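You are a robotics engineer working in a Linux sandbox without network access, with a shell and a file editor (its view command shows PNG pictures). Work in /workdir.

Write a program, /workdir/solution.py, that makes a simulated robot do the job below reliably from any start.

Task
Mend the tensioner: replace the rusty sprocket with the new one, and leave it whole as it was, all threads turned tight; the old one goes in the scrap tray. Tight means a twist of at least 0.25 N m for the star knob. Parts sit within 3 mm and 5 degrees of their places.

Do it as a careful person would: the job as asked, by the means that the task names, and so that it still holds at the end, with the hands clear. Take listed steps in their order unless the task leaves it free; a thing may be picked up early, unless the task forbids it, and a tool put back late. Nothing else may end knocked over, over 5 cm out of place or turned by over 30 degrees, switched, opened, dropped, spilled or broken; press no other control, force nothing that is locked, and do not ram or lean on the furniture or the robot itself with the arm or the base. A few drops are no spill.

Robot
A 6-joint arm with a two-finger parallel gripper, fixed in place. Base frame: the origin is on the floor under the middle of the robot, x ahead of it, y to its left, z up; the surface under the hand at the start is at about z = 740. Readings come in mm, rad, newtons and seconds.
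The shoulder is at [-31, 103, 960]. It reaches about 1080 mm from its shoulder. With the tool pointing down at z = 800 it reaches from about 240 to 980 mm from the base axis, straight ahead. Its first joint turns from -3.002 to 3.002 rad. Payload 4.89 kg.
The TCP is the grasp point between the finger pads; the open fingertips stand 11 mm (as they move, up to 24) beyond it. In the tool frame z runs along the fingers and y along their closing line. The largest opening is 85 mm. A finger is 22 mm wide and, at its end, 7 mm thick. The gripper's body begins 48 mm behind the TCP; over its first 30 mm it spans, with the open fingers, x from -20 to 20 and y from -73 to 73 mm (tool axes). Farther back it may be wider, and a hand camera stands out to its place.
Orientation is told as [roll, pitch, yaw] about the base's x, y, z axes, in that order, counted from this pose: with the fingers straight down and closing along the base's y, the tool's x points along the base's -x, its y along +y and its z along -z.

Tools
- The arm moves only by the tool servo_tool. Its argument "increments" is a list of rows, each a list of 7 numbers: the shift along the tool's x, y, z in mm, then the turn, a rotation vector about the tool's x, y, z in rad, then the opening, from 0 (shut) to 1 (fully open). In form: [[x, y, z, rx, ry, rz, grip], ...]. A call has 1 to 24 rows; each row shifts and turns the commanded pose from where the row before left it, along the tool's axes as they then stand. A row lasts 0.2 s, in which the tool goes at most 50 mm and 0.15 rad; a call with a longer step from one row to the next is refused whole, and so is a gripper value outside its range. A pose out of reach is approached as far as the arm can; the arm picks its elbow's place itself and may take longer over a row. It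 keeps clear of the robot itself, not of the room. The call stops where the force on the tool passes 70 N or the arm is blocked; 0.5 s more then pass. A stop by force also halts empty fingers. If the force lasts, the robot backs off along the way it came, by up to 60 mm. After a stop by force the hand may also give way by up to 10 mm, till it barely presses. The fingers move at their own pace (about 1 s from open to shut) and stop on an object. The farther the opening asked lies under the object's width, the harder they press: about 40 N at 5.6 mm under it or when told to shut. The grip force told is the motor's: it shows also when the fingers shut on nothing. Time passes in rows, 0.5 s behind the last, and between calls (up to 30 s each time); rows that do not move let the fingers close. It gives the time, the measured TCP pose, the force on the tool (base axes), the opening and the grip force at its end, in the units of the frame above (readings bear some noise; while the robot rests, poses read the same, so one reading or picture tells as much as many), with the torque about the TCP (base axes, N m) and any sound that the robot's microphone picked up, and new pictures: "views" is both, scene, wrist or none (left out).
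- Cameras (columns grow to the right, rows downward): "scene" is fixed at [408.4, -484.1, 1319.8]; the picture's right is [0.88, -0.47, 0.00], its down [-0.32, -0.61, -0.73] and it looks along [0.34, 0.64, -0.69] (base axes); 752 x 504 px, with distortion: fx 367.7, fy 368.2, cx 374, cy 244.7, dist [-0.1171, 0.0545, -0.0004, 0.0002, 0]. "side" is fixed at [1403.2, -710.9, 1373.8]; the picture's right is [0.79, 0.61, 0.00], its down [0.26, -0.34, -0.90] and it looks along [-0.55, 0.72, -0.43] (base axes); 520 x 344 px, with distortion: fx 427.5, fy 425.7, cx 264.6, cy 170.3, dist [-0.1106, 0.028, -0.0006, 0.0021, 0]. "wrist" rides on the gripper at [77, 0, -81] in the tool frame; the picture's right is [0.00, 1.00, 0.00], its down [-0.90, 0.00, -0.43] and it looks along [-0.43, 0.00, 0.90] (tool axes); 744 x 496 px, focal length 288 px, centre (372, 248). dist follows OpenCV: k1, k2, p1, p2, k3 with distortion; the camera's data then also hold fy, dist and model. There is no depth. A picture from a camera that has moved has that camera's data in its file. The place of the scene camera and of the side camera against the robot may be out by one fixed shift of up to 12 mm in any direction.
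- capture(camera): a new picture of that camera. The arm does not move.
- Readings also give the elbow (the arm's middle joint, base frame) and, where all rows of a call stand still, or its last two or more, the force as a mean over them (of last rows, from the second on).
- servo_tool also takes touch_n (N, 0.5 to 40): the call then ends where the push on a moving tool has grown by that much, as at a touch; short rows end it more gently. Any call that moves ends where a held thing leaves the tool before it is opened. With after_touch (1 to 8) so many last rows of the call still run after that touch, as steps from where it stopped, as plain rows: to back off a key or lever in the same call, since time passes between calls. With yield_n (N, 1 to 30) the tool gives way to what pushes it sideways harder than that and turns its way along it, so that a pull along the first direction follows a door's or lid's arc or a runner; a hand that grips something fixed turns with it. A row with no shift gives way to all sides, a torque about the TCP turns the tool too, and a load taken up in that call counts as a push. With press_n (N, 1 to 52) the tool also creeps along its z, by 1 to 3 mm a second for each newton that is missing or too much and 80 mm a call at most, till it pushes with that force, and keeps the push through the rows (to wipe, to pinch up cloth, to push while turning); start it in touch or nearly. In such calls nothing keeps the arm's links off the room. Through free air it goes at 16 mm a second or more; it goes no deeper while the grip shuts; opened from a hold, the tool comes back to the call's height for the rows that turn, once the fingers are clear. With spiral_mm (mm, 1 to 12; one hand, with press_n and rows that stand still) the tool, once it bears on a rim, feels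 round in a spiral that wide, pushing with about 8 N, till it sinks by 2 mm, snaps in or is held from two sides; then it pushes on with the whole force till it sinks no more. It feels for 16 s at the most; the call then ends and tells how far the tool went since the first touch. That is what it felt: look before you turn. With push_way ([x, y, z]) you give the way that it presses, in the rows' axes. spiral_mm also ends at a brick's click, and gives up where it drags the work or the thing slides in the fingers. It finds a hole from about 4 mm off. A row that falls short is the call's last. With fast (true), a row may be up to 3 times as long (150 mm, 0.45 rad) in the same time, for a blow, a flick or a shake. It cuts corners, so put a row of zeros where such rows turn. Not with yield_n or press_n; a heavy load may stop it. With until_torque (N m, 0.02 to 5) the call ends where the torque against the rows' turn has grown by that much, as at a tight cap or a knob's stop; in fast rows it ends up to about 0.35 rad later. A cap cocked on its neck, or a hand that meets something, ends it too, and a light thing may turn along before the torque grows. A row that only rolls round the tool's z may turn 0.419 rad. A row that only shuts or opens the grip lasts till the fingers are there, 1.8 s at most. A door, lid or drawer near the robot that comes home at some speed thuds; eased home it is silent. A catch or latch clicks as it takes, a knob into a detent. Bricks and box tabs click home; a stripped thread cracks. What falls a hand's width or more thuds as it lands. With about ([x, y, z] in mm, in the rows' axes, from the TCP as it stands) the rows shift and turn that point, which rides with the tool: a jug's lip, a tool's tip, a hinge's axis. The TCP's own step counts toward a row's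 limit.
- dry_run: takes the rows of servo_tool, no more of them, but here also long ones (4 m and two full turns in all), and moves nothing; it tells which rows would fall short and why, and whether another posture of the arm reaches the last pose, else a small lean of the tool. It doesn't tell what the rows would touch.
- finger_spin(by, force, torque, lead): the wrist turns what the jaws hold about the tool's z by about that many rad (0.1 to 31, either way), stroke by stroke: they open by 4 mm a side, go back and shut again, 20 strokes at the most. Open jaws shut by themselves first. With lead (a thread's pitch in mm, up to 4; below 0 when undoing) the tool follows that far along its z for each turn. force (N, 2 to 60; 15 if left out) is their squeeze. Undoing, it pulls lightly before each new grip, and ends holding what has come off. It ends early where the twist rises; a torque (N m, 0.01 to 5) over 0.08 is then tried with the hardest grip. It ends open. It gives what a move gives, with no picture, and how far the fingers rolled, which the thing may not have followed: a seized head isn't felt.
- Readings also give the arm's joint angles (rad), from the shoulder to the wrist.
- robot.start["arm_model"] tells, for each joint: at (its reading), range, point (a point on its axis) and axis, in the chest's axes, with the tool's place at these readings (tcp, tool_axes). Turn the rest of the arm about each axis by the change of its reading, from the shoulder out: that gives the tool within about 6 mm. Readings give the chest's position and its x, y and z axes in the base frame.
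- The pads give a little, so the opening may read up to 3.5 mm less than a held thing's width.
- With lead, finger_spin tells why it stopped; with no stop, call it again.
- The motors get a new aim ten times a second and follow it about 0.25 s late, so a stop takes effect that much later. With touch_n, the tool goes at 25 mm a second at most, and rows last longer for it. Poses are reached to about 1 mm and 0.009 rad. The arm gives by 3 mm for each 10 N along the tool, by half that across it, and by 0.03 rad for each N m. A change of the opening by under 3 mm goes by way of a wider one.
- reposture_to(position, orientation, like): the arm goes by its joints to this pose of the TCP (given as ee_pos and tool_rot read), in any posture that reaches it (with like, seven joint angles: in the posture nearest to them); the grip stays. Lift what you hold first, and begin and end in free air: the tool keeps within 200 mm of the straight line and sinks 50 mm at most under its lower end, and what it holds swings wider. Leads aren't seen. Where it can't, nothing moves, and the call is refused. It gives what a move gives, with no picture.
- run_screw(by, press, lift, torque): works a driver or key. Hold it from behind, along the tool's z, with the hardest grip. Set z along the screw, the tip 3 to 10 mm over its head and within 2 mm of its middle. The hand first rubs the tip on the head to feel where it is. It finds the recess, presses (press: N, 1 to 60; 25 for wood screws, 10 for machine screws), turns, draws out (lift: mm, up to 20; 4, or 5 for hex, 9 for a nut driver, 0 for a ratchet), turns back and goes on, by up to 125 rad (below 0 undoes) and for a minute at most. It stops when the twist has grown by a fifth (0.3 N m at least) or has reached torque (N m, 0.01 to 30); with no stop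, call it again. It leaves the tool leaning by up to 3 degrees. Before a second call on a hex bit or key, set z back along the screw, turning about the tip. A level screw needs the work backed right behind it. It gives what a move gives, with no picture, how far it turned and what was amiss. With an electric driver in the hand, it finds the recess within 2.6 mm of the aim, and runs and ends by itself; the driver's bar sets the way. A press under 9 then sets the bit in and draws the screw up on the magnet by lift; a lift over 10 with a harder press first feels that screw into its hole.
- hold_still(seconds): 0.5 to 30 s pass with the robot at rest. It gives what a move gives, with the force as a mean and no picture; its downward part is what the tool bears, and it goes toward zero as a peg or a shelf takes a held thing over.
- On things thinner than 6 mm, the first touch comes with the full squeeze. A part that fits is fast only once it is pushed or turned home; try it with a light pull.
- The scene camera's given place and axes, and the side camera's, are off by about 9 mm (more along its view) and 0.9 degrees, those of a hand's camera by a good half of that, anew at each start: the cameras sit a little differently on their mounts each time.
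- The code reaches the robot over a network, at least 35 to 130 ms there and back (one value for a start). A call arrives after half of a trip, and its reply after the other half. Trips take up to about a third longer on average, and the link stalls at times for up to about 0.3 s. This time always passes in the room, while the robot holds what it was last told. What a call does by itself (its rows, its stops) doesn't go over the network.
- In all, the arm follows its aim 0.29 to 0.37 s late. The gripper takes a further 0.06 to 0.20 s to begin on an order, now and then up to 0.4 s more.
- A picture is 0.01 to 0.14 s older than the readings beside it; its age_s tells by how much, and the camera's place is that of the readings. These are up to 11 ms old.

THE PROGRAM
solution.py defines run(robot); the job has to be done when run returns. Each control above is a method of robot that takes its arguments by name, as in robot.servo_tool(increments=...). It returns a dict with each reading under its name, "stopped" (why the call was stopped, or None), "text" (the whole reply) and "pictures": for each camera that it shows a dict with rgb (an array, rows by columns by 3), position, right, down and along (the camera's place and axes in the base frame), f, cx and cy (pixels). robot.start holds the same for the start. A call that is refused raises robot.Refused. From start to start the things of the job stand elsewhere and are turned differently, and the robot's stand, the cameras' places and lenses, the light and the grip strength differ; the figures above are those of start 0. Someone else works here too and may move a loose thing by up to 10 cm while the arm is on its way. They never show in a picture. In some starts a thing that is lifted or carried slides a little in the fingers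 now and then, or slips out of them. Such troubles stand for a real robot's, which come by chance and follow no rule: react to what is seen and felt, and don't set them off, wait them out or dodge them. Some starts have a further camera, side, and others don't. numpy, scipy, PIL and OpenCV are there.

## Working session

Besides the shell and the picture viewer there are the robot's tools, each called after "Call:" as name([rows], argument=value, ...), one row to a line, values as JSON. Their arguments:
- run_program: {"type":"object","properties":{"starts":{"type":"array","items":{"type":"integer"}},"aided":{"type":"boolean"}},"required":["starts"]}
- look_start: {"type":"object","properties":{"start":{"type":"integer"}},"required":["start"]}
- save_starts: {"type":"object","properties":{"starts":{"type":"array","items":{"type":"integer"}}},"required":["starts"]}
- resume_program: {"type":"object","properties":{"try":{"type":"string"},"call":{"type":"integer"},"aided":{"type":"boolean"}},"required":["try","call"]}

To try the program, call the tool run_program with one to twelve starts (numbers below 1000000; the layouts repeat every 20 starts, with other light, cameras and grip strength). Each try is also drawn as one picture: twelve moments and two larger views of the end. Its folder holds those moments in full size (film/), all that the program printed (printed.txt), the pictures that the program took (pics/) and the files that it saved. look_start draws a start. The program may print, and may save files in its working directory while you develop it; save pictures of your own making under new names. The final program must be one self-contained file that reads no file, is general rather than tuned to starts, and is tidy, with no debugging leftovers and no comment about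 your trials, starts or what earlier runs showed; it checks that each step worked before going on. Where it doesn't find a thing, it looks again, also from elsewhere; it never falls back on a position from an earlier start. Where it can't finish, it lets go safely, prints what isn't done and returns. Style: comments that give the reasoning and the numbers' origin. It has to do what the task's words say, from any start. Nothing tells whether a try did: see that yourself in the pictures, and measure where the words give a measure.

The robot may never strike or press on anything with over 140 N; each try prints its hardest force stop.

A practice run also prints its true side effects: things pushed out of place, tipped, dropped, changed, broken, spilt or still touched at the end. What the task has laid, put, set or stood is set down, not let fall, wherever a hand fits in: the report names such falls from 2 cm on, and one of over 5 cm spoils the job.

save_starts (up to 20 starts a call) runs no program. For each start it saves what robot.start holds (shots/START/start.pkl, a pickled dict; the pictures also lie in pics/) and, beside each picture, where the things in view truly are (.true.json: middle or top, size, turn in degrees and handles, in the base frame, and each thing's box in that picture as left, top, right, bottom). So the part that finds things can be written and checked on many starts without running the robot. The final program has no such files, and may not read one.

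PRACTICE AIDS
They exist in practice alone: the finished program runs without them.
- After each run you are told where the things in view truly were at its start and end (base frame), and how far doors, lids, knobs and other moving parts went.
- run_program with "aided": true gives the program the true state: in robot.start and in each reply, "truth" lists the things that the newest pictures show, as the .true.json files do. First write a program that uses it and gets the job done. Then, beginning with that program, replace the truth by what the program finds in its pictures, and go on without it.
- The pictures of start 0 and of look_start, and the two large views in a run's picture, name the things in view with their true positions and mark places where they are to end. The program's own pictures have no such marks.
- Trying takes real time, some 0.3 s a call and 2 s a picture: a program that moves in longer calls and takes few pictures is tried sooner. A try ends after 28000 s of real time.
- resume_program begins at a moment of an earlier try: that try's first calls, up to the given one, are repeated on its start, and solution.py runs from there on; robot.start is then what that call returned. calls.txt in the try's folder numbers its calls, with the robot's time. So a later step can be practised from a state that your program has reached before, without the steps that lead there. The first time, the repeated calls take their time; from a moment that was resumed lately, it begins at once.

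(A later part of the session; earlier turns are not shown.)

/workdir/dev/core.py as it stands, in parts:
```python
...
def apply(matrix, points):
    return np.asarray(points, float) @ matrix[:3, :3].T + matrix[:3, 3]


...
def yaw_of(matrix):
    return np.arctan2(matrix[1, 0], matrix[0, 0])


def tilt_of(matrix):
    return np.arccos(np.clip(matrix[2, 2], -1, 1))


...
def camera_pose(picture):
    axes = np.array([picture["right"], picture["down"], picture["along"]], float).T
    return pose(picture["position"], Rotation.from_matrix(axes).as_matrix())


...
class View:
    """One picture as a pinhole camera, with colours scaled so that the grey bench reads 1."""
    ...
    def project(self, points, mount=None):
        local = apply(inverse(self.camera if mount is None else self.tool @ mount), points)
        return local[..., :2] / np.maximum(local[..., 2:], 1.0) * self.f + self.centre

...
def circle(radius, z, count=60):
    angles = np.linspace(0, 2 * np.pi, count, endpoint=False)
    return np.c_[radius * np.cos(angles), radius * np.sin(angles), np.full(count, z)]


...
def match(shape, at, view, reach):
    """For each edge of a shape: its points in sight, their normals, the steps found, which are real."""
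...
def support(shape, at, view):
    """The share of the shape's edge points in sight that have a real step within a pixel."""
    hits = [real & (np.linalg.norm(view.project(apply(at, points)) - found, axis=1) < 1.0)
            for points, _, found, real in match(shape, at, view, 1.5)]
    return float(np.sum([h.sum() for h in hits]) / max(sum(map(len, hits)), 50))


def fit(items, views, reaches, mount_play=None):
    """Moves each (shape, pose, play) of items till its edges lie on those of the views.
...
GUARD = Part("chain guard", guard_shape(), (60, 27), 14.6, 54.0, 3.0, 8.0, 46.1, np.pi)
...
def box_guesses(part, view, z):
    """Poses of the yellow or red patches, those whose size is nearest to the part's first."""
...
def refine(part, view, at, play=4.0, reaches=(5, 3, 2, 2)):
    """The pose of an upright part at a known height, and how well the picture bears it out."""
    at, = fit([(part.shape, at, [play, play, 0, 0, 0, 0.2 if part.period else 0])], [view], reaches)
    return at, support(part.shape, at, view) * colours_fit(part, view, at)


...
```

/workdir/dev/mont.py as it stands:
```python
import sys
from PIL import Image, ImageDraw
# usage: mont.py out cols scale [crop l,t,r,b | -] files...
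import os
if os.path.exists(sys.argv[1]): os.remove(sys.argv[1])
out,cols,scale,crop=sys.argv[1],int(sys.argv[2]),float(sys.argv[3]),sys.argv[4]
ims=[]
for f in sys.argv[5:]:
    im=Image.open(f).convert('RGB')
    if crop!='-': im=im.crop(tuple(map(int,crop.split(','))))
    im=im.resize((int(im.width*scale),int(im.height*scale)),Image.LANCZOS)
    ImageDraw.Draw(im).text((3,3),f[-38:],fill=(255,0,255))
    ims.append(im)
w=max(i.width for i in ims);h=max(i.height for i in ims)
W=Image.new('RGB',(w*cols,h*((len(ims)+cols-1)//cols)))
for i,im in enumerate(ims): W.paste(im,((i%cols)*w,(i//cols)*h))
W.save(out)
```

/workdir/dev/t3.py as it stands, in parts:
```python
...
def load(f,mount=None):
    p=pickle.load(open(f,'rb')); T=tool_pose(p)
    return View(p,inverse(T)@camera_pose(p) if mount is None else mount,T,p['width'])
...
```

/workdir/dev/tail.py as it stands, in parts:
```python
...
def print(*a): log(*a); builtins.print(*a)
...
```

Call:
run_program(starts=[55,60,61,62,63,64,65,66,67,68,69,70])

```text
start 55: the program ran to its end; ended at 866 s after 331 calls; force stops 0; side effects: none; picture: runs/026_start55/film.png
truly, at the start (base frame, mm): new sprocket middle [561.0, -42.0, 750.0], turned -176.0 degrees; chain guard middle [668.0, 138.0, 793.0], turned -45.0 degrees; star knob middle [686.0, 120.0, 814.0], turned -45.0 degrees; rusty sprocket middle [686.0, 120.0, 776.0], turned -45.0 degrees; scrap top [786.0, -2.0, 744.0], turned 10.0 degrees; scrap tray middle [786.0, -2.0, 755.0], turned 10.0 degrees; leaflet middle [868.0, 325.0, 873.0], turned -40.0 degrees
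truly, at the end (base frame, mm): new sprocket middle [685.0, 120.0, 776.0], turned -177.0 degrees; chain guard middle [668.0, 138.0, 793.0], turned -45.0 degrees; star knob middle [686.0, 120.0, 814.0], turned 176.0 degrees; rusty sprocket middle [785.0, -3.0, 754.0], turned -45.0 degrees; scrap top [786.0, -2.0, 744.0], turned 10.0 degrees; scrap tray middle [786.0, -2.0, 755.0], turned 10.0 degrees; leaflet middle [868.0, 325.0, 873.0], turned -40.0 degrees
The new sprocket is on, the knob took 0.44 N m, and the rusty sprocket is in the tray.

start 60: the program ran to its end; ended at 933 s after 360 calls; force stops 0; side effects: none; picture: runs/026_start60/film.png
truly, at the start (base frame, mm): new sprocket middle [813.0, 111.0, 750.0], turned 40.0 degrees; chain guard middle [704.0, 173.0, 793.0], turned -45.0 degrees; star knob middle [721.0, 156.0, 814.0], turned -45.0 degrees; rusty sprocket middle [722.0, 155.0, 776.0], turned -45.0 degrees; scrap top [926.0, -7.0, 744.0], turned -45.0 degrees
truly, at the end (base frame, mm): new sprocket middle [722.0, 156.0, 776.0], turned 31.0 degrees; chain guard middle [704.0, 173.0, 793.0], turned -45.0 degrees; star knob middle [721.0, 156.0, 814.0], turned -76.0 degrees; rusty sprocket middle [928.0, -6.0, 754.0], turned -45.0 degrees; scrap top [926.0, -7.0, 744.0], turned -45.0 degrees; scrap tray middle [926.0, -7.0, 755.0], turned -45.0 degrees
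The new sprocket is on, the knob took 0.58 N m, and the rusty sprocket is in the tray.

start 61: the program ran to its end; ended at 842 s after 303 calls; force stops 0; side effects: none; picture: runs/026_start61/film.png
truly, at the start (base frame, mm): new sprocket middle [703.0, -89.0, 750.0], turned -21.0 degrees; chain guard middle [597.0, 138.0, 793.0], turned -45.0 degrees; star knob middle [615.0, 120.0, 814.0], turned -45.0 degrees; rusty sprocket middle [615.0, 120.0, 776.0], turned -45.0 degrees; scrap top [783.0, 33.0, 744.0], turned 150.0 degrees; scrap tray middle [783.0, 33.0, 755.0], turned 150.0 degrees
truly, at the end (base frame, mm): new sprocket middle [616.0, 120.0, 776.0], turned -21.0 degrees; chain guard middle [597.0, 138.0, 793.0], turned -45.0 degrees; star knob middle [615.0, 120.0, 814.0], turned -11.0 degrees; rusty sprocket middle [783.0, 34.0, 754.0], turned -45.0 degrees; scrap top [783.0, 33.0, 744.0], turned 150.0 degrees; scrap tray middle [783.0, 33.0, 755.0], turned 150.0 degrees; leaflet middle [854.0, 318.0, 873.0], turned -34.0 degrees
The new sprocket is on, the knob took 0.48 N m, and the rusty sprocket is in the tray.

start 62: the program ran to its end; ended at 864 s after 325 calls; force stops 0; side effects: none; picture: runs/026_start62/film.png
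truly, at the start (base frame, mm): new sprocket middle [806.0, 184.0, 750.0], turned -29.0 degrees; chain guard middle [668.0, 209.0, 793.0], turned -45.0 degrees; star knob middle [686.0, 191.0, 814.0], turned -45.0 degrees; rusty sprocket middle [686.0, 191.0, 776.0], turned -45.0 degrees; scrap top [728.0, 38.0, 744.0], turned 30.0 degrees; scrap tray middle [728.0, 38.0, 755.0], turned 30.0 degrees
truly, at the end (base frame, mm): new sprocket middle [686.0, 191.0, 776.0], turned -29.0 degrees; chain guard middle [668.0, 209.0, 793.0], turned -45.0 degrees; star knob middle [686.0, 191.0, 814.0], turned 105.0 degrees; rusty sprocket middle [729.0, 38.0, 754.0], turned -45.0 degrees; scrap top [728.0, 38.0, 744.0], turned 30.0 degrees; scrap tray middle [728.0, 38.0, 755.0], turned 30.0 degrees; leaflet middle [986.0, 370.0, 873.0], turned -53.0 degrees
The new sprocket is on, the knob took 0.49 N m, and the rusty sprocket is in the tray.

start 63: the program ran to its end; ended at 954 s after 322 calls; force stops 0; side effects: none; picture: runs/026_start63/film.png
truly, at the start (base frame, mm): new sprocket middle [387.0, 562.0, 750.0], turned 120.0 degrees; chain guard middle [275.0, 570.0, 793.0], turned 0.0 degrees; star knob middle [300.0, 570.0, 814.0], turned 0.0 degrees; rusty sprocket middle [301.0, 570.0, 776.0], turned 0.0 degrees; scrap top [509.0, 575.0, 744.0], turned -174.0 degrees; leaflet middle [290.0, 776.0, 873.0], turned 0.0 degrees
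truly, at the end (base frame, mm): new sprocket middle [300.0, 570.0, 776.0], turned 180.0 degrees; chain guard middle [275.0, 570.0, 793.0], turned 0.0 degrees; star knob middle [300.0, 570.0, 814.0], turned 91.0 degrees; rusty sprocket middle [510.0, 576.0, 754.0], turned 0.0 degrees; scrap top [509.0, 575.0, 744.0], turned -174.0 degrees; scrap tray middle [509.0, 575.0, 755.0], turned -174.0 degrees; leaflet middle [290.0, 776.0, 873.0], turned 0.0 degrees
The new sprocket is on, the knob took 0.43 N m, and the rusty sprocket is in the tray.

start 64: the program ran to its end; ended at 1065 s after 345 calls; force stops 0; side effects: none; picture: runs/026_start64/film.png
truly, at the start (base frame, mm): new sprocket middle [780.0, 135.0, 750.0], turned 89.0 degrees; chain guard middle [633.0, 173.0, 793.0], turned -45.0 degrees; star knob middle [651.0, 156.0, 814.0], turned -45.0 degrees; rusty sprocket middle [651.0, 155.0, 776.0], turned -45.0 degrees; scrap top [856.0, -7.0, 744.0], turned -45.0 degrees; leaflet middle [811.0, 354.0, 873.0], turned -49.0 degrees
truly, at the end (base frame, mm): new sprocket middle [650.0, 156.0, 776.0], turned 89.0 degrees; chain guard middle [633.0, 174.0, 793.0], turned -45.0 degrees; star knob middle [651.0, 156.0, 814.0], turned 47.0 degrees; rusty sprocket middle [856.0, -7.0, 754.0], turned -45.0 degrees; scrap top [856.0, -7.0, 744.0], turned -45.0 degrees; scrap tray middle [856.0, -7.0, 755.0], turned -45.0 degrees; leaflet middle [811.0, 354.0, 873.0], turned -49.0 degrees
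The new sprocket is on, the knob took 0.42 N m, and the rusty sprocket is in the tray.

start 65: the program ran to its end; ended at 822 s after 304 calls; force stops 0; side effects: none; picture: runs/026_start65/film.png
truly, at the start (base frame, mm): new sprocket middle [472.0, -499.0, 750.0], turned 94.0 degrees; chain guard middle [570.0, -425.0, 793.0], turned -90.0 degrees; star knob middle [570.0, -450.0, 814.0], turned -90.0 degrees; rusty sprocket middle [570.0, -450.0, 776.0], turned -90.0 degrees; scrap top [651.0, -623.0, 744.0], turned -7.0 degrees
truly, at the end (base frame, mm): new sprocket middle [570.0, -450.0, 776.0], turned 94.0 degrees; chain guard middle [570.0, -425.0, 793.0], turned -90.0 degrees; star knob middle [570.0, -450.0, 814.0], turned 122.0 degrees; rusty sprocket middle [650.0, -624.0, 754.0], turned -90.0 degrees; scrap top [651.0, -623.0, 744.0], turned -7.0 degrees; scrap tray middle [651.0, -623.0, 755.0], turned -7.0 degrees; leaflet middle [899.0, -386.0, 873.0], turned -83.0 degrees
The new sprocket is on, the knob took 0.50 N m, and the rusty sprocket is in the tray.

start 66: the program ran to its end; ended at 845 s after 319 calls; force stops 0; side effects: none; picture: runs/026_start66/film.png
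truly, at the start (base frame, mm): new sprocket middle [612.0, -282.0, 750.0], turned -31.0 degrees; chain guard middle [520.0, -275.0, 793.0], turned -90.0 degrees; star knob middle [520.0, -300.0, 814.0], turned -90.0 degrees; rusty sprocket middle [520.0, -300.0, 776.0], turned -90.0 degrees; scrap top [550.0, -560.0, 744.0], turned -90.0 degrees
truly, at the end (base frame, mm): new sprocket middle [521.0, -300.0, 776.0], turned -30.0 degrees; chain guard middle [520.0, -275.0, 793.0], turned -90.0 degrees; star knob middle [520.0, -300.0, 814.0], turned -61.0 degrees; rusty sprocket middle [550.0, -560.0, 754.0], turned -90.0 degrees; scrap top [550.0, -560.0, 744.0], turned -90.0 degrees; scrap tray middle [550.0, -560.0, 755.0], turned -90.0 degrees; leaflet middle [784.0, -365.0, 873.0], turned -89.0 degrees
The new sprocket is on, the knob took 0.68 N m, and the rusty sprocket is in the tray.

start 67: the program ran to its end; ended at 897 s after 346 calls; force stops 0; side effects: none; picture: runs/026_start67/film.png
truly, at the start (base frame, mm): new sprocket middle [577.0, 29.0, 750.0], turned -110.0 degrees; chain guard middle [527.0, 209.0, 793.0], turned -45.0 degrees; star knob middle [544.0, 191.0, 814.0], turned -45.0 degrees; rusty sprocket middle [545.0, 191.0, 776.0], turned -45.0 degrees; scrap top [750.0, 28.0, 744.0], turned -45.0 degrees; leaflet middle [652.0, 385.0, 873.0], turned -47.0 degrees
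truly, at the end (base frame, mm): new sprocket middle [545.0, 191.0, 776.0], turned -110.0 degrees; chain guard middle [527.0, 209.0, 793.0], turned -45.0 degrees; star knob middle [544.0, 191.0, 814.0], turned 108.0 degrees; rusty sprocket middle [750.0, 27.0, 754.0], turned -45.0 degrees; scrap top [750.0, 28.0, 744.0], turned -45.0 degrees; scrap tray middle [750.0, 28.0, 755.0], turned -45.0 degrees; leaflet middle [652.0, 385.0, 873.0], turned -47.0 degrees
Trouble: the spacer collar has left the fingers.
The new sprocket is on, the knob took 0.45 N m, and the rusty sprocket is in the tray.

start 68: the program ran to its end; ended at 828 s after 311 calls; force stops 0; side effects: none; picture: runs/026_start68/film.png
truly, at the start (base frame, mm): new sprocket middle [842.0, 36.0, 750.0], turned -94.0 degrees; chain guard middle [704.0, 103.0, 793.0], turned -45.0 degrees; star knob middle [721.0, 85.0, 814.0], turned -45.0 degrees; rusty sprocket middle [722.0, 85.0, 776.0], turned -45.0 degrees; scrap top [926.0, -78.0, 744.0], turned -45.0 degrees
truly, at the end (base frame, mm): new sprocket middle [721.0, 84.0, 776.0], turned -94.0 degrees; chain guard middle [704.0, 102.0, 793.0], turned -45.0 degrees; star knob middle [721.0, 85.0, 814.0], turned -9.0 degrees; rusty sprocket middle [927.0, -77.0, 754.0], turned -45.0 degrees; scrap top [926.0, -78.0, 744.0], turned -45.0 degrees; scrap tray middle [926.0, -78.0, 755.0], turned -45.0 degrees
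The new sprocket is on, the knob took 0.44 N m, and the rusty sprocket is in the tray.

start 69: the program ran to its end; ended at 900 s after 310 calls; force stops 0; side effects: none; picture: runs/026_start69/film.png
truly, at the start (base frame, mm): new sprocket middle [537.0, -398.0, 750.0], turned -41.0 degrees; chain guard middle [620.0, -275.0, 793.0], turned -90.0 degrees; star knob middle [620.0, -300.0, 814.0], turned -90.0 degrees; rusty sprocket middle [620.0, -300.0, 776.0], turned -90.0 degrees; scrap top [650.0, -560.0, 744.0], turned -90.0 degrees
truly, at the end (base frame, mm): new sprocket middle [621.0, -300.0, 776.0], turned -41.0 degrees; chain guard middle [620.0, -275.0, 793.0], turned -90.0 degrees; star knob middle [620.0, -300.0, 814.0], turned 60.0 degrees; rusty sprocket middle [651.0, -560.0, 754.0], turned -90.0 degrees; scrap top [650.0, -560.0, 744.0], turned -90.0 degrees; scrap tray middle [650.0, -560.0, 755.0], turned -90.0 degrees; leaflet middle [872.0, -369.0, 873.0], turned -99.0 degrees
The new sprocket is on, the knob took 0.53 N m, and the rusty sprocket is in the tray.

start 70: the program ran to its end; ended at 934 s after 313 calls; force stops 0; side effects: none; picture: runs/026_start70/film.png
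truly, at the start (base frame, mm): new sprocket middle [799.0, 199.0, 750.0], turned -115.0 degrees; chain guard middle [633.0, 173.0, 793.0], turned -45.0 degrees; star knob middle [651.0, 156.0, 814.0], turned -45.0 degrees; rusty sprocket middle [651.0, 155.0, 776.0], turned -45.0 degrees; scrap top [755.0, 33.0, 744.0], turned 90.0 degrees; scrap tray middle [755.0, 33.0, 755.0], turned 90.0 degrees; leaflet middle [834.0, 426.0, 873.0], turned -44.0 degrees
truly, at the end (base frame, mm): new sprocket middle [650.0, 155.0, 776.0], turned -115.0 degrees; chain guard middle [633.0, 173.0, 793.0], turned -45.0 degrees; star knob middle [651.0, 156.0, 814.0], turned -13.0 degrees; rusty sprocket middle [756.0, 32.0, 754.0], turned -45.0 degrees; scrap top [755.0, 33.0, 744.0], turned 90.0 degrees; scrap tray middle [755.0, 33.0, 755.0], turned 90.0 degrees; leaflet middle [834.0, 426.0, 873.0], turned -44.0 degrees
The new sprocket is on, the knob took 0.44 N m, and the rusty sprocket is in the tray.
```

View /workdir/runs/026_start63/film.png

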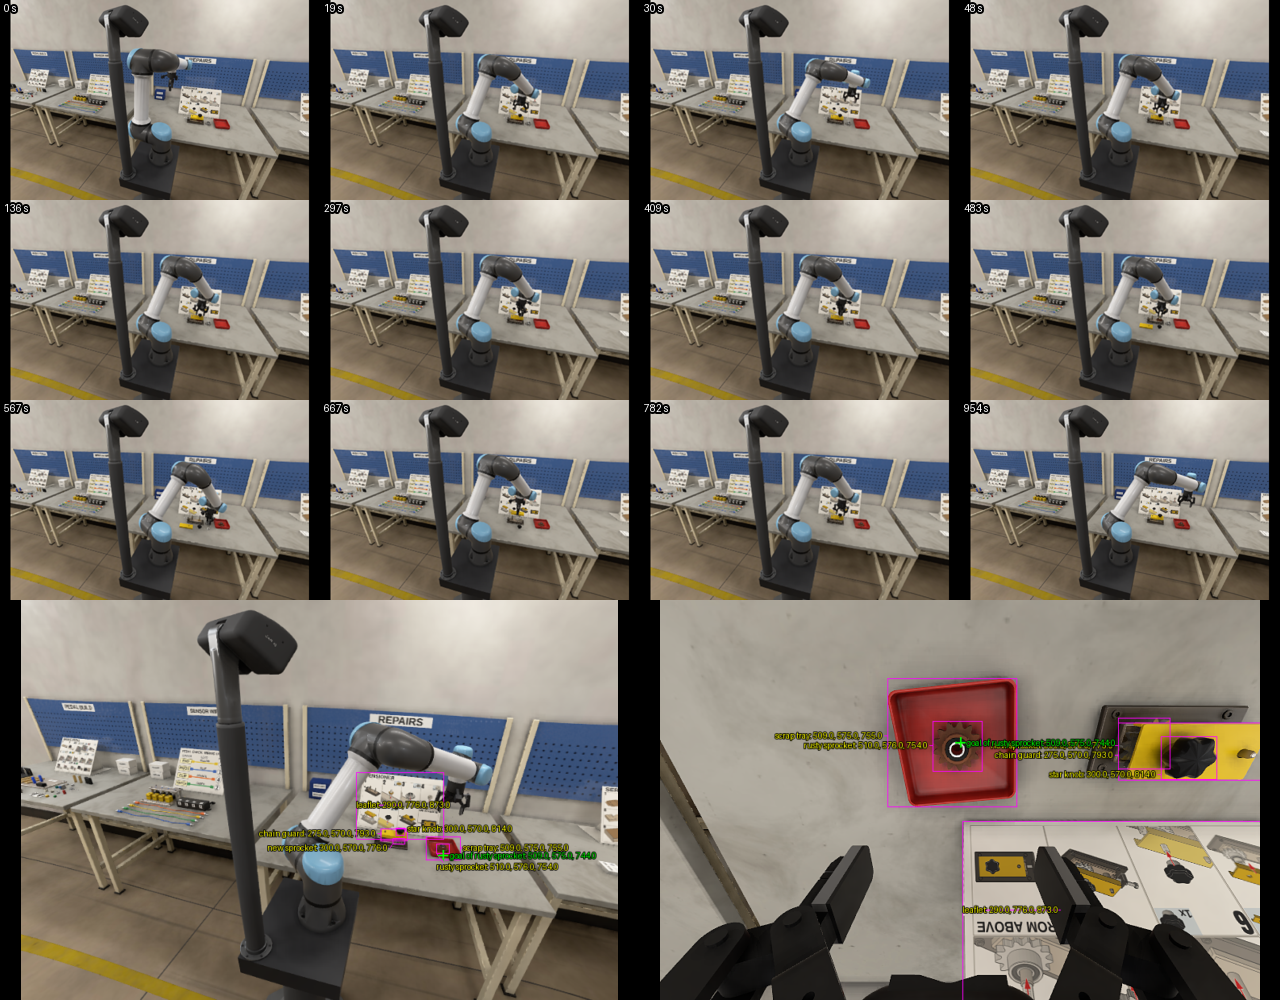

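Call:
run_program(starts=[71,72,73,74,75,76,77,78,79,80,81,82])

```text
start 71: the program ran to its end; ended at 892 s after 318 calls; force stops 0; side effects: none; picture: runs/027_start71/film.png
truly, at the start (base frame, mm): new sprocket middle [889.0, 183.0, 750.0], turned -48.0 degrees; chain guard middle [704.0, 103.0, 793.0], turned -45.0 degrees; star knob middle [721.0, 85.0, 814.0], turned -45.0 degrees; rusty sprocket middle [722.0, 85.0, 776.0], turned -45.0 degrees; scrap top [892.0, -29.0, 744.0], turned 90.0 degrees
truly, at the end (base frame, mm): new sprocket middle [721.0, 85.0, 776.0], turned -47.0 degrees; chain guard middle [703.0, 103.0, 793.0], turned -45.0 degrees; star knob middle [721.0, 85.0, 814.0], turned 108.0 degrees; rusty sprocket middle [891.0, -29.0, 754.0], turned -45.0 degrees; scrap top [892.0, -29.0, 744.0], turned 90.0 degrees; scrap tray middle [892.0, -29.0, 755.0], turned 90.0 degrees; leaflet middle [1024.0, 296.0, 873.0], turned -45.0 degrees
The new sprocket is on, the knob took 0.48 N m, and the rusty sprocket is in the tray.

start 72: the program ran to its end; ended at 846 s after 317 calls; force stops 0; side effects: none; picture: runs/027_start72/film.png
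truly, at the start (base frame, mm): new sprocket middle [732.0, 116.0, 750.0], turned -15.0 degrees; chain guard middle [597.0, 138.0, 793.0], turned -45.0 degrees; star knob middle [615.0, 120.0, 814.0], turned -45.0 degrees; rusty sprocket middle [615.0, 120.0, 776.0], turned -45.0 degrees; scrap top [820.0, -42.0, 744.0], turned -45.0 degrees; leaflet middle [772.0, 359.0, 873.0], turned -45.0 degrees
truly, at the end (base frame, mm): new sprocket middle [615.0, 120.0, 776.0], turned -15.0 degrees; chain guard middle [597.0, 138.0, 793.0], turned -45.0 degrees; star knob middle [615.0, 120.0, 814.0], turned -75.0 degrees; rusty sprocket middle [821.0, -42.0, 754.0], turned -45.0 degrees; scrap top [820.0, -42.0, 744.0], turned -45.0 degrees; scrap tray middle [820.0, -42.0, 755.0], turned -45.0 degrees; leaflet middle [772.0, 359.0, 873.0], turned -45.0 degrees
The new sprocket is on, the knob took 0.42 N m, and the rusty sprocket is in the tray.

start 73: the program ran to its end; ended at 865 s after 306 calls; force stops 0; side effects: none; picture: runs/027_start73/film.png
truly, at the start (base frame, mm): new sprocket middle [722.0, -350.0, 750.0], turned -42.0 degrees; chain guard middle [570.0, -275.0, 793.0], turned -90.0 degrees; star knob middle [570.0, -300.0, 814.0], turned -90.0 degrees; rusty sprocket middle [570.0, -300.0, 776.0], turned -90.0 degrees; scrap top [582.0, -504.0, 744.0], turned -12.0 degrees; scrap tray middle [582.0, -504.0, 755.0], turned -12.0 degrees
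truly, at the end (base frame, mm): new sprocket middle [570.0, -300.0, 776.0], turned -43.0 degrees; chain guard middle [570.0, -275.0, 793.0], turned -90.0 degrees; star knob middle [570.0, -300.0, 814.0], turned 67.0 degrees; rusty sprocket middle [581.0, -504.0, 754.0], turned -90.0 degrees; scrap top [582.0, -504.0, 744.0], turned -12.0 degrees; scrap tray middle [582.0, -504.0, 755.0], turned -12.0 degrees; leaflet middle [906.0, -262.0, 873.0], turned -90.0 degrees
The new sprocket is on, the knob took 0.43 N m, and the rusty sprocket is in the tray.

start 74: the program ran to its end; ended at 960 s after 329 calls; force stops 0; side effects: none; picture: runs/027_start74/film.png
truly, at the start (base frame, mm): new sprocket middle [606.0, 25.0, 750.0], turned -166.0 degrees; chain guard middle [633.0, 173.0, 793.0], turned -45.0 degrees; star knob middle [651.0, 156.0, 814.0], turned -45.0 degrees; rusty sprocket middle [651.0, 155.0, 776.0], turned -45.0 degrees; scrap top [856.0, -7.0, 744.0], turned -45.0 degrees; leaflet middle [719.0, 395.0, 873.0], turned -51.0 degrees
truly, at the end (base frame, mm): new sprocket middle [650.0, 156.0, 776.0], turned -168.0 degrees; chain guard middle [633.0, 173.0, 793.0], turned -45.0 degrees; star knob middle [651.0, 156.0, 814.0], turned 164.0 degrees; rusty sprocket middle [854.0, -7.0, 754.0], turned -45.0 degrees; scrap top [856.0, -7.0, 744.0], turned -45.0 degrees; scrap tray middle [856.0, -7.0, 755.0], turned -45.0 degrees; leaflet middle [719.0, 395.0, 873.0], turned -51.0 degrees
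The new sprocket is on, the knob took 0.43 N m, and the rusty sprocket is in the tray.

start 75: the program ran to its end; ended at 801 s after 303 calls; force stops 0; side effects: none; picture: runs/027_start75/film.png
truly, at the start (base frame, mm): new sprocket middle [561.0, -42.0, 750.0], turned -176.0 degrees; chain guard middle [668.0, 138.0, 793.0], turned -45.0 degrees; star knob middle [686.0, 120.0, 814.0], turned -45.0 degrees; rusty sprocket middle [686.0, 120.0, 776.0], turned -45.0 degrees; scrap top [786.0, -2.0, 744.0], turned 10.0 degrees
truly, at the end (base frame, mm): new sprocket middle [686.0, 120.0, 776.0], turned -177.0 degrees; chain guard middle [668.0, 138.0, 793.0], turned -45.0 degrees; star knob middle [686.0, 120.0, 814.0], turned -12.0 degrees; rusty sprocket middle [786.0, -2.0, 754.0], turned -45.0 degrees; scrap top [786.0, -2.0, 744.0], turned 10.0 degrees; scrap tray middle [786.0, -2.0, 755.0], turned 10.0 degrees; leaflet middle [868.0, 325.0, 873.0], turned -40.0 degrees
The new sprocket is on, the knob took 0.55 N m, and the rusty sprocket is in the tray.

start 76: the program ran to its end; ended at 849 s after 310 calls; force stops 0; side effects: none; picture: runs/027_start76/film.png
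truly, at the start (base frame, mm): new sprocket middle [689.0, 7.0, 750.0], turned -59.0 degrees; chain guard middle [597.0, 138.0, 793.0], turned -45.0 degrees; star knob middle [615.0, 120.0, 814.0], turned -45.0 degrees; rusty sprocket middle [615.0, 120.0, 776.0], turned -45.0 degrees; scrap top [820.0, -42.0, 744.0], turned -45.0 degrees; scrap tray middle [820.0, -42.0, 755.0], turned -45.0 degrees
truly, at the end (base frame, mm): new sprocket middle [615.0, 120.0, 776.0], turned -59.0 degrees; chain guard middle [598.0, 138.0, 793.0], turned -45.0 degrees; star knob middle [615.0, 120.0, 814.0], turned 162.0 degrees; rusty sprocket middle [821.0, -41.0, 754.0], turned -45.0 degrees; scrap top [820.0, -42.0, 744.0], turned -45.0 degrees; scrap tray middle [820.0, -42.0, 755.0], turned -45.0 degrees; leaflet middle [824.0, 307.0, 873.0], turned -36.0 degrees
The new sprocket is on, the knob took 0.45 N m, and the rusty sprocket is in the tray.

start 77: the program ran to its end; ended at 314 s after 241 calls; force stops 0; side effects: none; picture: runs/027_start77/film.png
truly, at the start (base frame, mm): new sprocket middle [510.0, -373.0, 750.0], turned -113.0 degrees; chain guard middle [670.0, -325.0, 793.0], turned -90.0 degrees; star knob middle [670.0, -350.0, 814.0], turned -90.0 degrees; rusty sprocket middle [670.0, -350.0, 776.0], turned -90.0 degrees; scrap top [595.0, -540.0, 744.0], turned -130.0 degrees
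truly, at the end (base frame, mm): new sprocket middle [510.0, -373.0, 750.0], turned -113.0 degrees; chain guard middle [670.0, -325.0, 793.0], turned -90.0 degrees; star knob middle [670.0, -350.0, 814.0], turned -90.0 degrees; rusty sprocket middle [670.0, -350.0, 776.0], turned -90.0 degrees; scrap top [595.0, -540.0, 744.0], turned -130.0 degrees
Trouble: the tensioner is nowhere to be seen.
Trouble: the tensioner is nowhere to be seen.
Trouble: the tensioner is nowhere to be seen.
Trouble: the tensioner is nowhere to be seen.
Trouble: the tensioner is nowhere to be seen.
Trouble: the tensioner is nowhere to be seen.
Trouble: the tensioner is nowhere to be seen.
Trouble: the tensioner is nowhere to be seen.
Not done: find the tensioner; find the new sprocket; find the scrap tray; take the star knob off; take the chain guard off; take the spacer collar off; put the rusty sprocket in the scrap tray; put the new sprocket on; put the spacer collar on; put the chain guard on; screw the star knob on; tighten the star knob; check the result.

start 78: the program ran to its end; ended at 906 s after 331 calls; force stops 0; side effects: none; picture: runs/027_start78/film.png
truly, at the start (base frame, mm): new sprocket middle [616.0, 31.0, 750.0], turned 164.0 degrees; chain guard middle [633.0, 173.0, 793.0], turned -45.0 degrees; star knob middle [651.0, 156.0, 814.0], turned -45.0 degrees; rusty sprocket middle [651.0, 155.0, 776.0], turned -45.0 degrees; scrap top [856.0, -7.0, 744.0], turned -45.0 degrees; leaflet middle [787.0, 395.0, 873.0], turned -46.0 degrees; scrap tray middle [856.0, -7.0, 755.0], turned -45.0 degrees
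truly, at the end (base frame, mm): new sprocket middle [650.0, 156.0, 776.0], turned 163.0 degrees; chain guard middle [633.0, 173.0, 793.0], turned -45.0 degrees; star knob middle [651.0, 156.0, 814.0], turned -13.0 degrees; rusty sprocket middle [856.0, -6.0, 754.0], turned -45.0 degrees; scrap top [856.0, -7.0, 744.0], turned -45.0 degrees; scrap tray middle [856.0, -7.0, 755.0], turned -45.0 degrees; leaflet middle [787.0, 395.0, 873.0], turned -46.0 degrees
The new sprocket is on, the knob took 0.46 N m, and the rusty sprocket is in the tray.

start 79: the program ran to its end; ended at 817 s after 303 calls; force stops 0; side effects: none; picture: runs/027_start79/film.png
truly, at the start (base frame, mm): new sprocket middle [648.0, 157.0, 750.0], turned -109.0 degrees; chain guard middle [562.0, 244.0, 793.0], turned -45.0 degrees; star knob middle [580.0, 226.0, 814.0], turned -45.0 degrees; rusty sprocket middle [580.0, 226.0, 776.0], turned -45.0 degrees; scrap top [785.0, 64.0, 744.0], turned -45.0 degrees; scrap tray middle [785.0, 64.0, 755.0], turned -45.0 degrees
truly, at the end (base frame, mm): new sprocket middle [580.0, 226.0, 776.0], turned -109.0 degrees; chain guard middle [562.0, 244.0, 793.0], turned -45.0 degrees; star knob middle [580.0, 226.0, 814.0], turned -12.0 degrees; rusty sprocket middle [785.0, 63.0, 754.0], turned -45.0 degrees; scrap top [785.0, 64.0, 744.0], turned -45.0 degrees; scrap tray middle [785.0, 64.0, 755.0], turned -45.0 degrees; leaflet middle [821.0, 389.0, 873.0], turned -47.0 degrees
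The new sprocket is on, the knob took 0.42 N m, and the rusty sprocket is in the tray.

start 80: the program ran to its end; ended at 914 s after 344 calls; force stops 0; side effects: none; picture: runs/027_start80/film.png
truly, at the start (base frame, mm): new sprocket middle [813.0, 111.0, 750.0], turned 40.0 degrees; chain guard middle [704.0, 173.0, 793.0], turned -45.0 degrees; star knob middle [721.0, 156.0, 814.0], turned -45.0 degrees; rusty sprocket middle [722.0, 155.0, 776.0], turned -45.0 degrees; scrap top [926.0, -7.0, 744.0], turned -45.0 degrees
truly, at the end (base frame, mm): new sprocket middle [722.0, 156.0, 776.0], turned 38.0 degrees; chain guard middle [704.0, 174.0, 793.0], turned -45.0 degrees; star knob middle [721.0, 156.0, 814.0], turned -70.0 degrees; rusty sprocket middle [926.0, -7.0, 754.0], turned -45.0 degrees; scrap top [926.0, -7.0, 744.0], turned -45.0 degrees; scrap tray middle [926.0, -7.0, 755.0], turned -45.0 degrees
The new sprocket is on, the knob took 0.45 N m, and the rusty sprocket is in the tray.

start 81: the program ran to its end; ended at 841 s after 316 calls; force stops 0; side effects: none; picture: runs/027_start81/film.png
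truly, at the start (base frame, mm): new sprocket middle [703.0, -89.0, 750.0], turned -21.0 degrees; chain guard middle [597.0, 138.0, 793.0], turned -45.0 degrees; star knob middle [615.0, 120.0, 814.0], turned -45.0 degrees; rusty sprocket middle [615.0, 120.0, 776.0], turned -45.0 degrees; scrap top [783.0, 33.0, 744.0], turned 150.0 degrees
truly, at the end (base frame, mm): new sprocket middle [615.0, 120.0, 776.0], turned -21.0 degrees; chain guard middle [598.0, 138.0, 793.0], turned -45.0 degrees; star knob middle [615.0, 120.0, 814.0], turned -14.0 degrees; rusty sprocket middle [784.0, 33.0, 754.0], turned -45.0 degrees; scrap top [783.0, 33.0, 744.0], turned 150.0 degrees; scrap tray middle [783.0, 33.0, 755.0], turned 150.0 degrees; leaflet middle [854.0, 318.0, 873.0], turned -34.0 degrees
The new sprocket is on, the knob took 0.60 N m, and the rusty sprocket is in the tray.

start 82: the program ran to its end; ended at 899 s after 326 calls; force stops 0; side effects: none; picture: runs/027_start82/film.png
truly, at the start (base frame, mm): new sprocket middle [806.0, 184.0, 750.0], turned -29.0 degrees; chain guard middle [668.0, 209.0, 793.0], turned -45.0 degrees; star knob middle [686.0, 191.0, 814.0], turned -45.0 degrees; rusty sprocket middle [686.0, 191.0, 776.0], turned -45.0 degrees; scrap top [728.0, 38.0, 744.0], turned 30.0 degrees
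truly, at the end (base frame, mm): new sprocket middle [686.0, 191.0, 776.0], turned -30.0 degrees; chain guard middle [668.0, 209.0, 793.0], turned -45.0 degrees; star knob middle [686.0, 191.0, 814.0], turned 107.0 degrees; rusty sprocket middle [726.0, 39.0, 754.0], turned -45.0 degrees; scrap top [728.0, 38.0, 744.0], turned 30.0 degrees; scrap tray middle [728.0, 38.0, 755.0], turned 30.0 degrees; leaflet middle [986.0, 370.0, 873.0], turned -53.0 degrees
The new sprocket is on, the knob took 0.48 N m, and the rusty sprocket is in the tray.
```

```bash
cd /workdir && ls runs/027_start77/pics | grep png | head -24 | tr '\n' ' '; A=($(ls runs/027_start77/pics/*.png)); python3 dev/mont.py v/m.png 4 0.45 - ${A[@]:0:16}; cat dev/lib.py
```

```text
000_scene.png 000_side.png 000_wrist.png 001_wrist.png 002_wrist.png 004_wrist.png 006_wrist.png 009_wrist.png 011_wrist.png 013_wrist.png 016_wrist.png 019_wrist.png 024_wrist.png 031_wrist.png 035_wrist.png 038_wrist.png 039_wrist.png 045_wrist.png 047_wrist.png 051_wrist.png 055_wrist.png 057_wrist.png 062_wrist.png 068_wrist.png import pickle,sys,glob,os,re,numpy as np,cv2
sys.path.insert(0,'/workdir/dev')
from core import *
np.set_printoptions(precision=2,suppress=True,linewidth=200)
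PARTS={p.name:p for p in (KNOB,GUARD,COLLAR,OLD,NEW,TRAY)}
def views(d): return pickle.load(open(d+'/views.pkl','rb'))
def view(d,v):
    pic=dict(v['pic']); pic['rgb']=cv2.imread(f"{d}/v{v['n']:03d}.png")[:,:,::-1]
    return View(pic,v['mount'],tool_pose(v),v['width'])
def truth(v,name):
    for t in v['truth'] or []:
        if t['name']==name: return t
```

View /workdir/v/m.png

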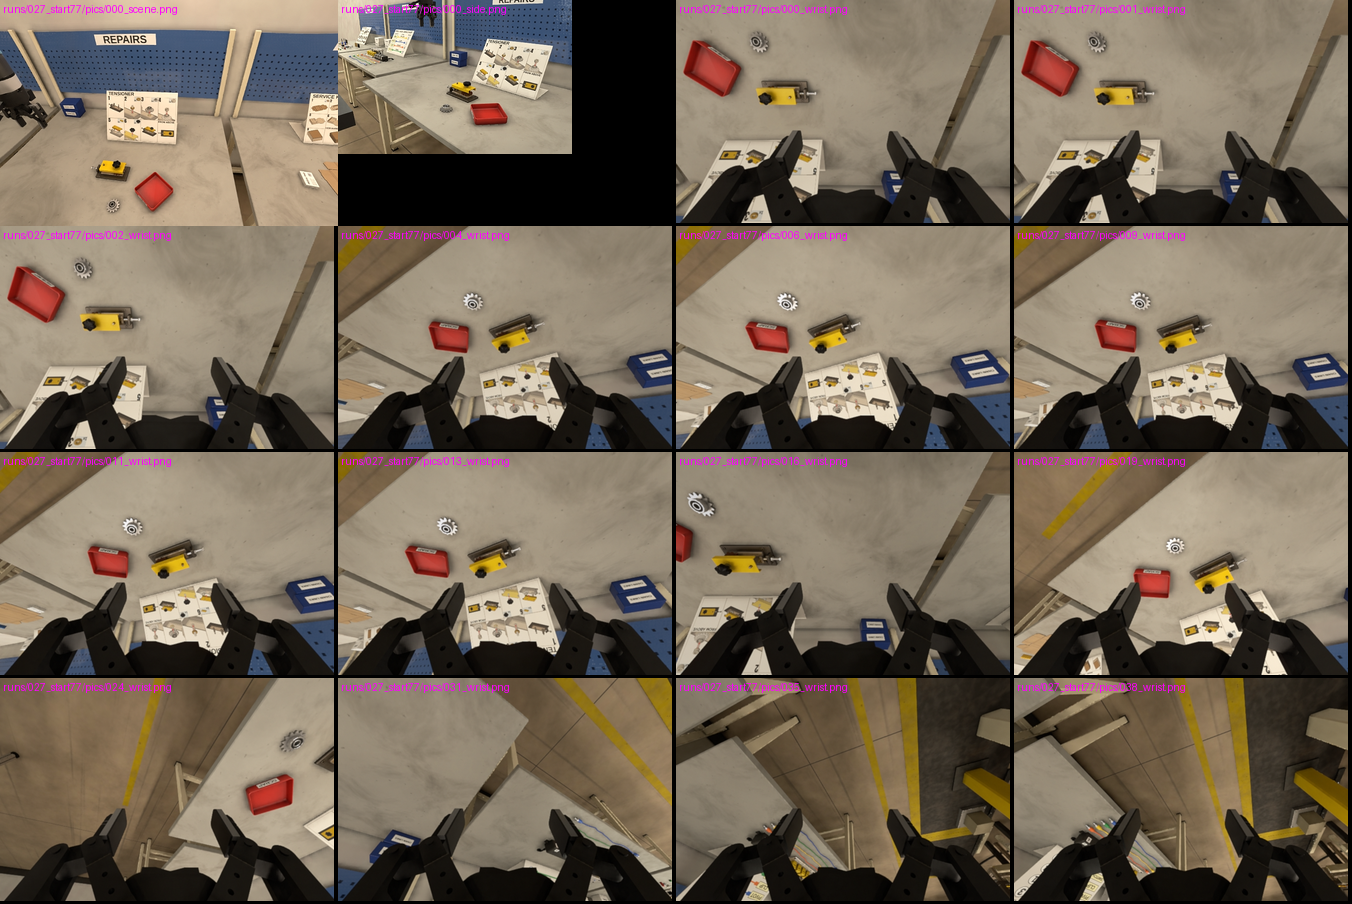

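```bash
cd /workdir && cat runs/027_start77/pics/004_wrist.json | head -c 900; echo; cat > dev/t20.py <<'P'
from lib import *
import json
def pic(f):
    d=json.load(open(f+'.json')); d['rgb']=cv2.imread(f+'.png')[:,:,::-1]; return d
if __name__=='__main__':
  for n in ('002','004','006','009','011','013','016','019'):
    p=pic(f'runs/027_start77/pics/{n}_wrist')
    v=View(p,camera_pose(p))
    gs=box_guesses(GUARD,v,740+GUARD.seat)
    for g in gs[:3]:
        at,sh=refine(GUARD,v,g,10.0,(10,6,3,2))
        print(n,g[:2,3],round(np.degrees(yaw_of(g))),'->',at[:3,3],round(np.degrees(yaw_of(at))),round(sh,2))
P
python3 dev/t20.py
```

```text
{"position": [377.8, -193.7, 1073.1], "right": [0.4579, 0.889, 0.0035], "down": [0.602, -0.313, 0.7346], "along": [0.6542, -0.3343, -0.6784], "f": 287.9, "cx": 372.0, "cy": 248.0, "age_s": 0.026}
002 [ 668.03 -309.04] 90 -> [ 670.2  -312.99  786.1 ] 92 0.37
002 [ 911.64 -554.02] 90 -> [ 900.44 -535.18  786.1 ] 85 0.21
004 [ 663.94 -321.18] 91 -> [ 667.19 -325.64  786.1 ] 90 0.5
004 [ 919.3  -567.06] 149 -> [ 935.28 -574.17  786.1 ] 150 0.26
004 [ 867.05 -330.6 ] 46 -> [ 876.09 -312.26  786.1 ] 47 0.39
006 [ 664.81 -316.95] 88 -> [ 669.12 -321.59  786.1 ] 92 0.43
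006 [ 916.95 -563.16] 146 -> [ 882.33 -535.69  786.1 ] 145 0.27
006 [ 867.98 -326.16] 48 -> [ 881.6  -304.73  786.1 ] 43 0.43
009 [ 663.51 -320.57] 88 -> [ 668.44 -324.02  786.1 ] 91 0.49
009 [ 918.71 -566.27] 151 -> [ 936.08 -573.99  786.1 ] 148 0.28
009 [ 866.38 -329.02] 46 -> [ 877.18 -309.62  786.1 ] 46 0.41
011 [ 663.46 -321.3 ] 89 -> [ 668.04 -324.77  786.1 ] 91 0.51
011 [ 917.07 -565.65] 149 -> [ 935.8  -574.19  786.1 ] 150 0.26
011 [ 865.83 -330.55] 47 -> [ 875.77 -311.51  786.1 ] 46 0.42
013 [ 665.68 -316.67] 89 -> [ 669.61 -320.53  786.1 ] 92 0.41
013 [ 917.69 -564.11] 144 -> [ 937.01 -572.2   786.1 ] 145 0.33
013 [ 868.29 -324.75] 44 -> [ 882.36 -304.58  786.1 ] 43 0.43
016 [ 661.09 -299.69] 90 -> [ 664.64 -297.81  786.1 ] 92 0.41
016 [ 907.82 -545.94] 139 -> [ 931.38 -559.08  786.1 ] 135 0.15
016 [ 866.81 -304.12] 37 -> [ 882.11 -281.26  786.1 ] 43 0.25
019 [ 659.97 -325.02] 89 -> [ 665.11 -328.73  786.1 ] 89 0.46
019 [ 914.23 -567.52] 153 -> [ 935.86 -579.7   786.1 ] 157 0.26
019 [  612.65 -1633.31] 99 -> [  613.17 -1602.75   786.1 ] 92 0.14
```

```bash
cd /workdir && cat > dev/t21.py <<'P'
from t20 import *
def draw(v,p,at,shape,name,S=6,half=70):
    c=v.project(apply(at,[0,0,7]))
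    x0,y0=int(c[0])-half,int(c[1])-50
    im=np.ascontiguousarray(p['rgb'][max(y0,0):y0+100,max(x0,0):x0+2*half,::-1]); x0=max(x0,0);y0=max(y0,0)
    ch=np.clip(v.channels['yellow'][y0:y0+im.shape[0],x0:x0+im.shape[1]]*200+40,0,255).astype(np.uint8)
    out=[]
    for base in (im,cv2.cvtColor(ch,cv2.COLOR_GRAY2BGR)):
        big=cv2.resize(base,None,fx=S,fy=S,interpolation=cv2.INTER_CUBIC)
        for pts,nr,found,real in match(shape,at,v,1.5):
            px=v.project(apply(at,pts))
            for q,f,r in zip(px,found,real):
                ok=r and np.linalg.norm(q-f)<1
                cv2.circle(big,tuple(((q-[x0,y0]+0.5)*S).astype(int)),2,(0,255,0) if ok else (0,0,255),-1)
        out.append(big)
    return np.hstack(out)
if __name__=='__main__':
  rows=[]
  for n in ('004','013'):
    p=pic(f'runs/027_start77/pics/{n}_wrist')
    v=View(p,camera_pose(p))
    g=box_guesses(GUARD,v,740+GUARD.seat)[0]
    at,sh=refine(GUARD,v,g,10.0,(10,6,3,2))
    rows.append(draw(v,p,at,GUARD.shape,n,S=5))
    for play in ([10,10,10,0,0,0.2],[10,10,30,0,0,0.2],[10,10,30,0.05,0.05,0.2]):
        a2,=fit([(GUARD.shape,g,play)],[v],(10,6,3,2))
        print(n,play,a2[:3,3],round(tilt_of(a2),3),round(support(GUARD.shape,a2,v),2))
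  cv2.imwrite('v/m.png',np.vstack(rows))
P
python3 dev/t21.py
```

```text
004 [10, 10, 10, 0, 0, 0.2] [ 685.18 -330.19  769.59] 0.0 0.84
004 [10, 10, 30, 0, 0, 0.2] [ 685.19 -330.2   769.56] 0.0 0.83
004 [10, 10, 30, 0.05, 0.05, 0.2] [ 688.96 -331.86  766.2 ] 0.047 0.86
013 [10, 10, 10, 0, 0, 0.2] [ 685.43 -330.53  768.85] 0.0 0.76
013 [10, 10, 30, 0, 0, 0.2] [ 685.49 -330.57  768.8 ] 0.0 0.77
013 [10, 10, 30, 0.05, 0.05, 0.2] [ 691.22 -334.89  762.95] 0.062 0.79
```

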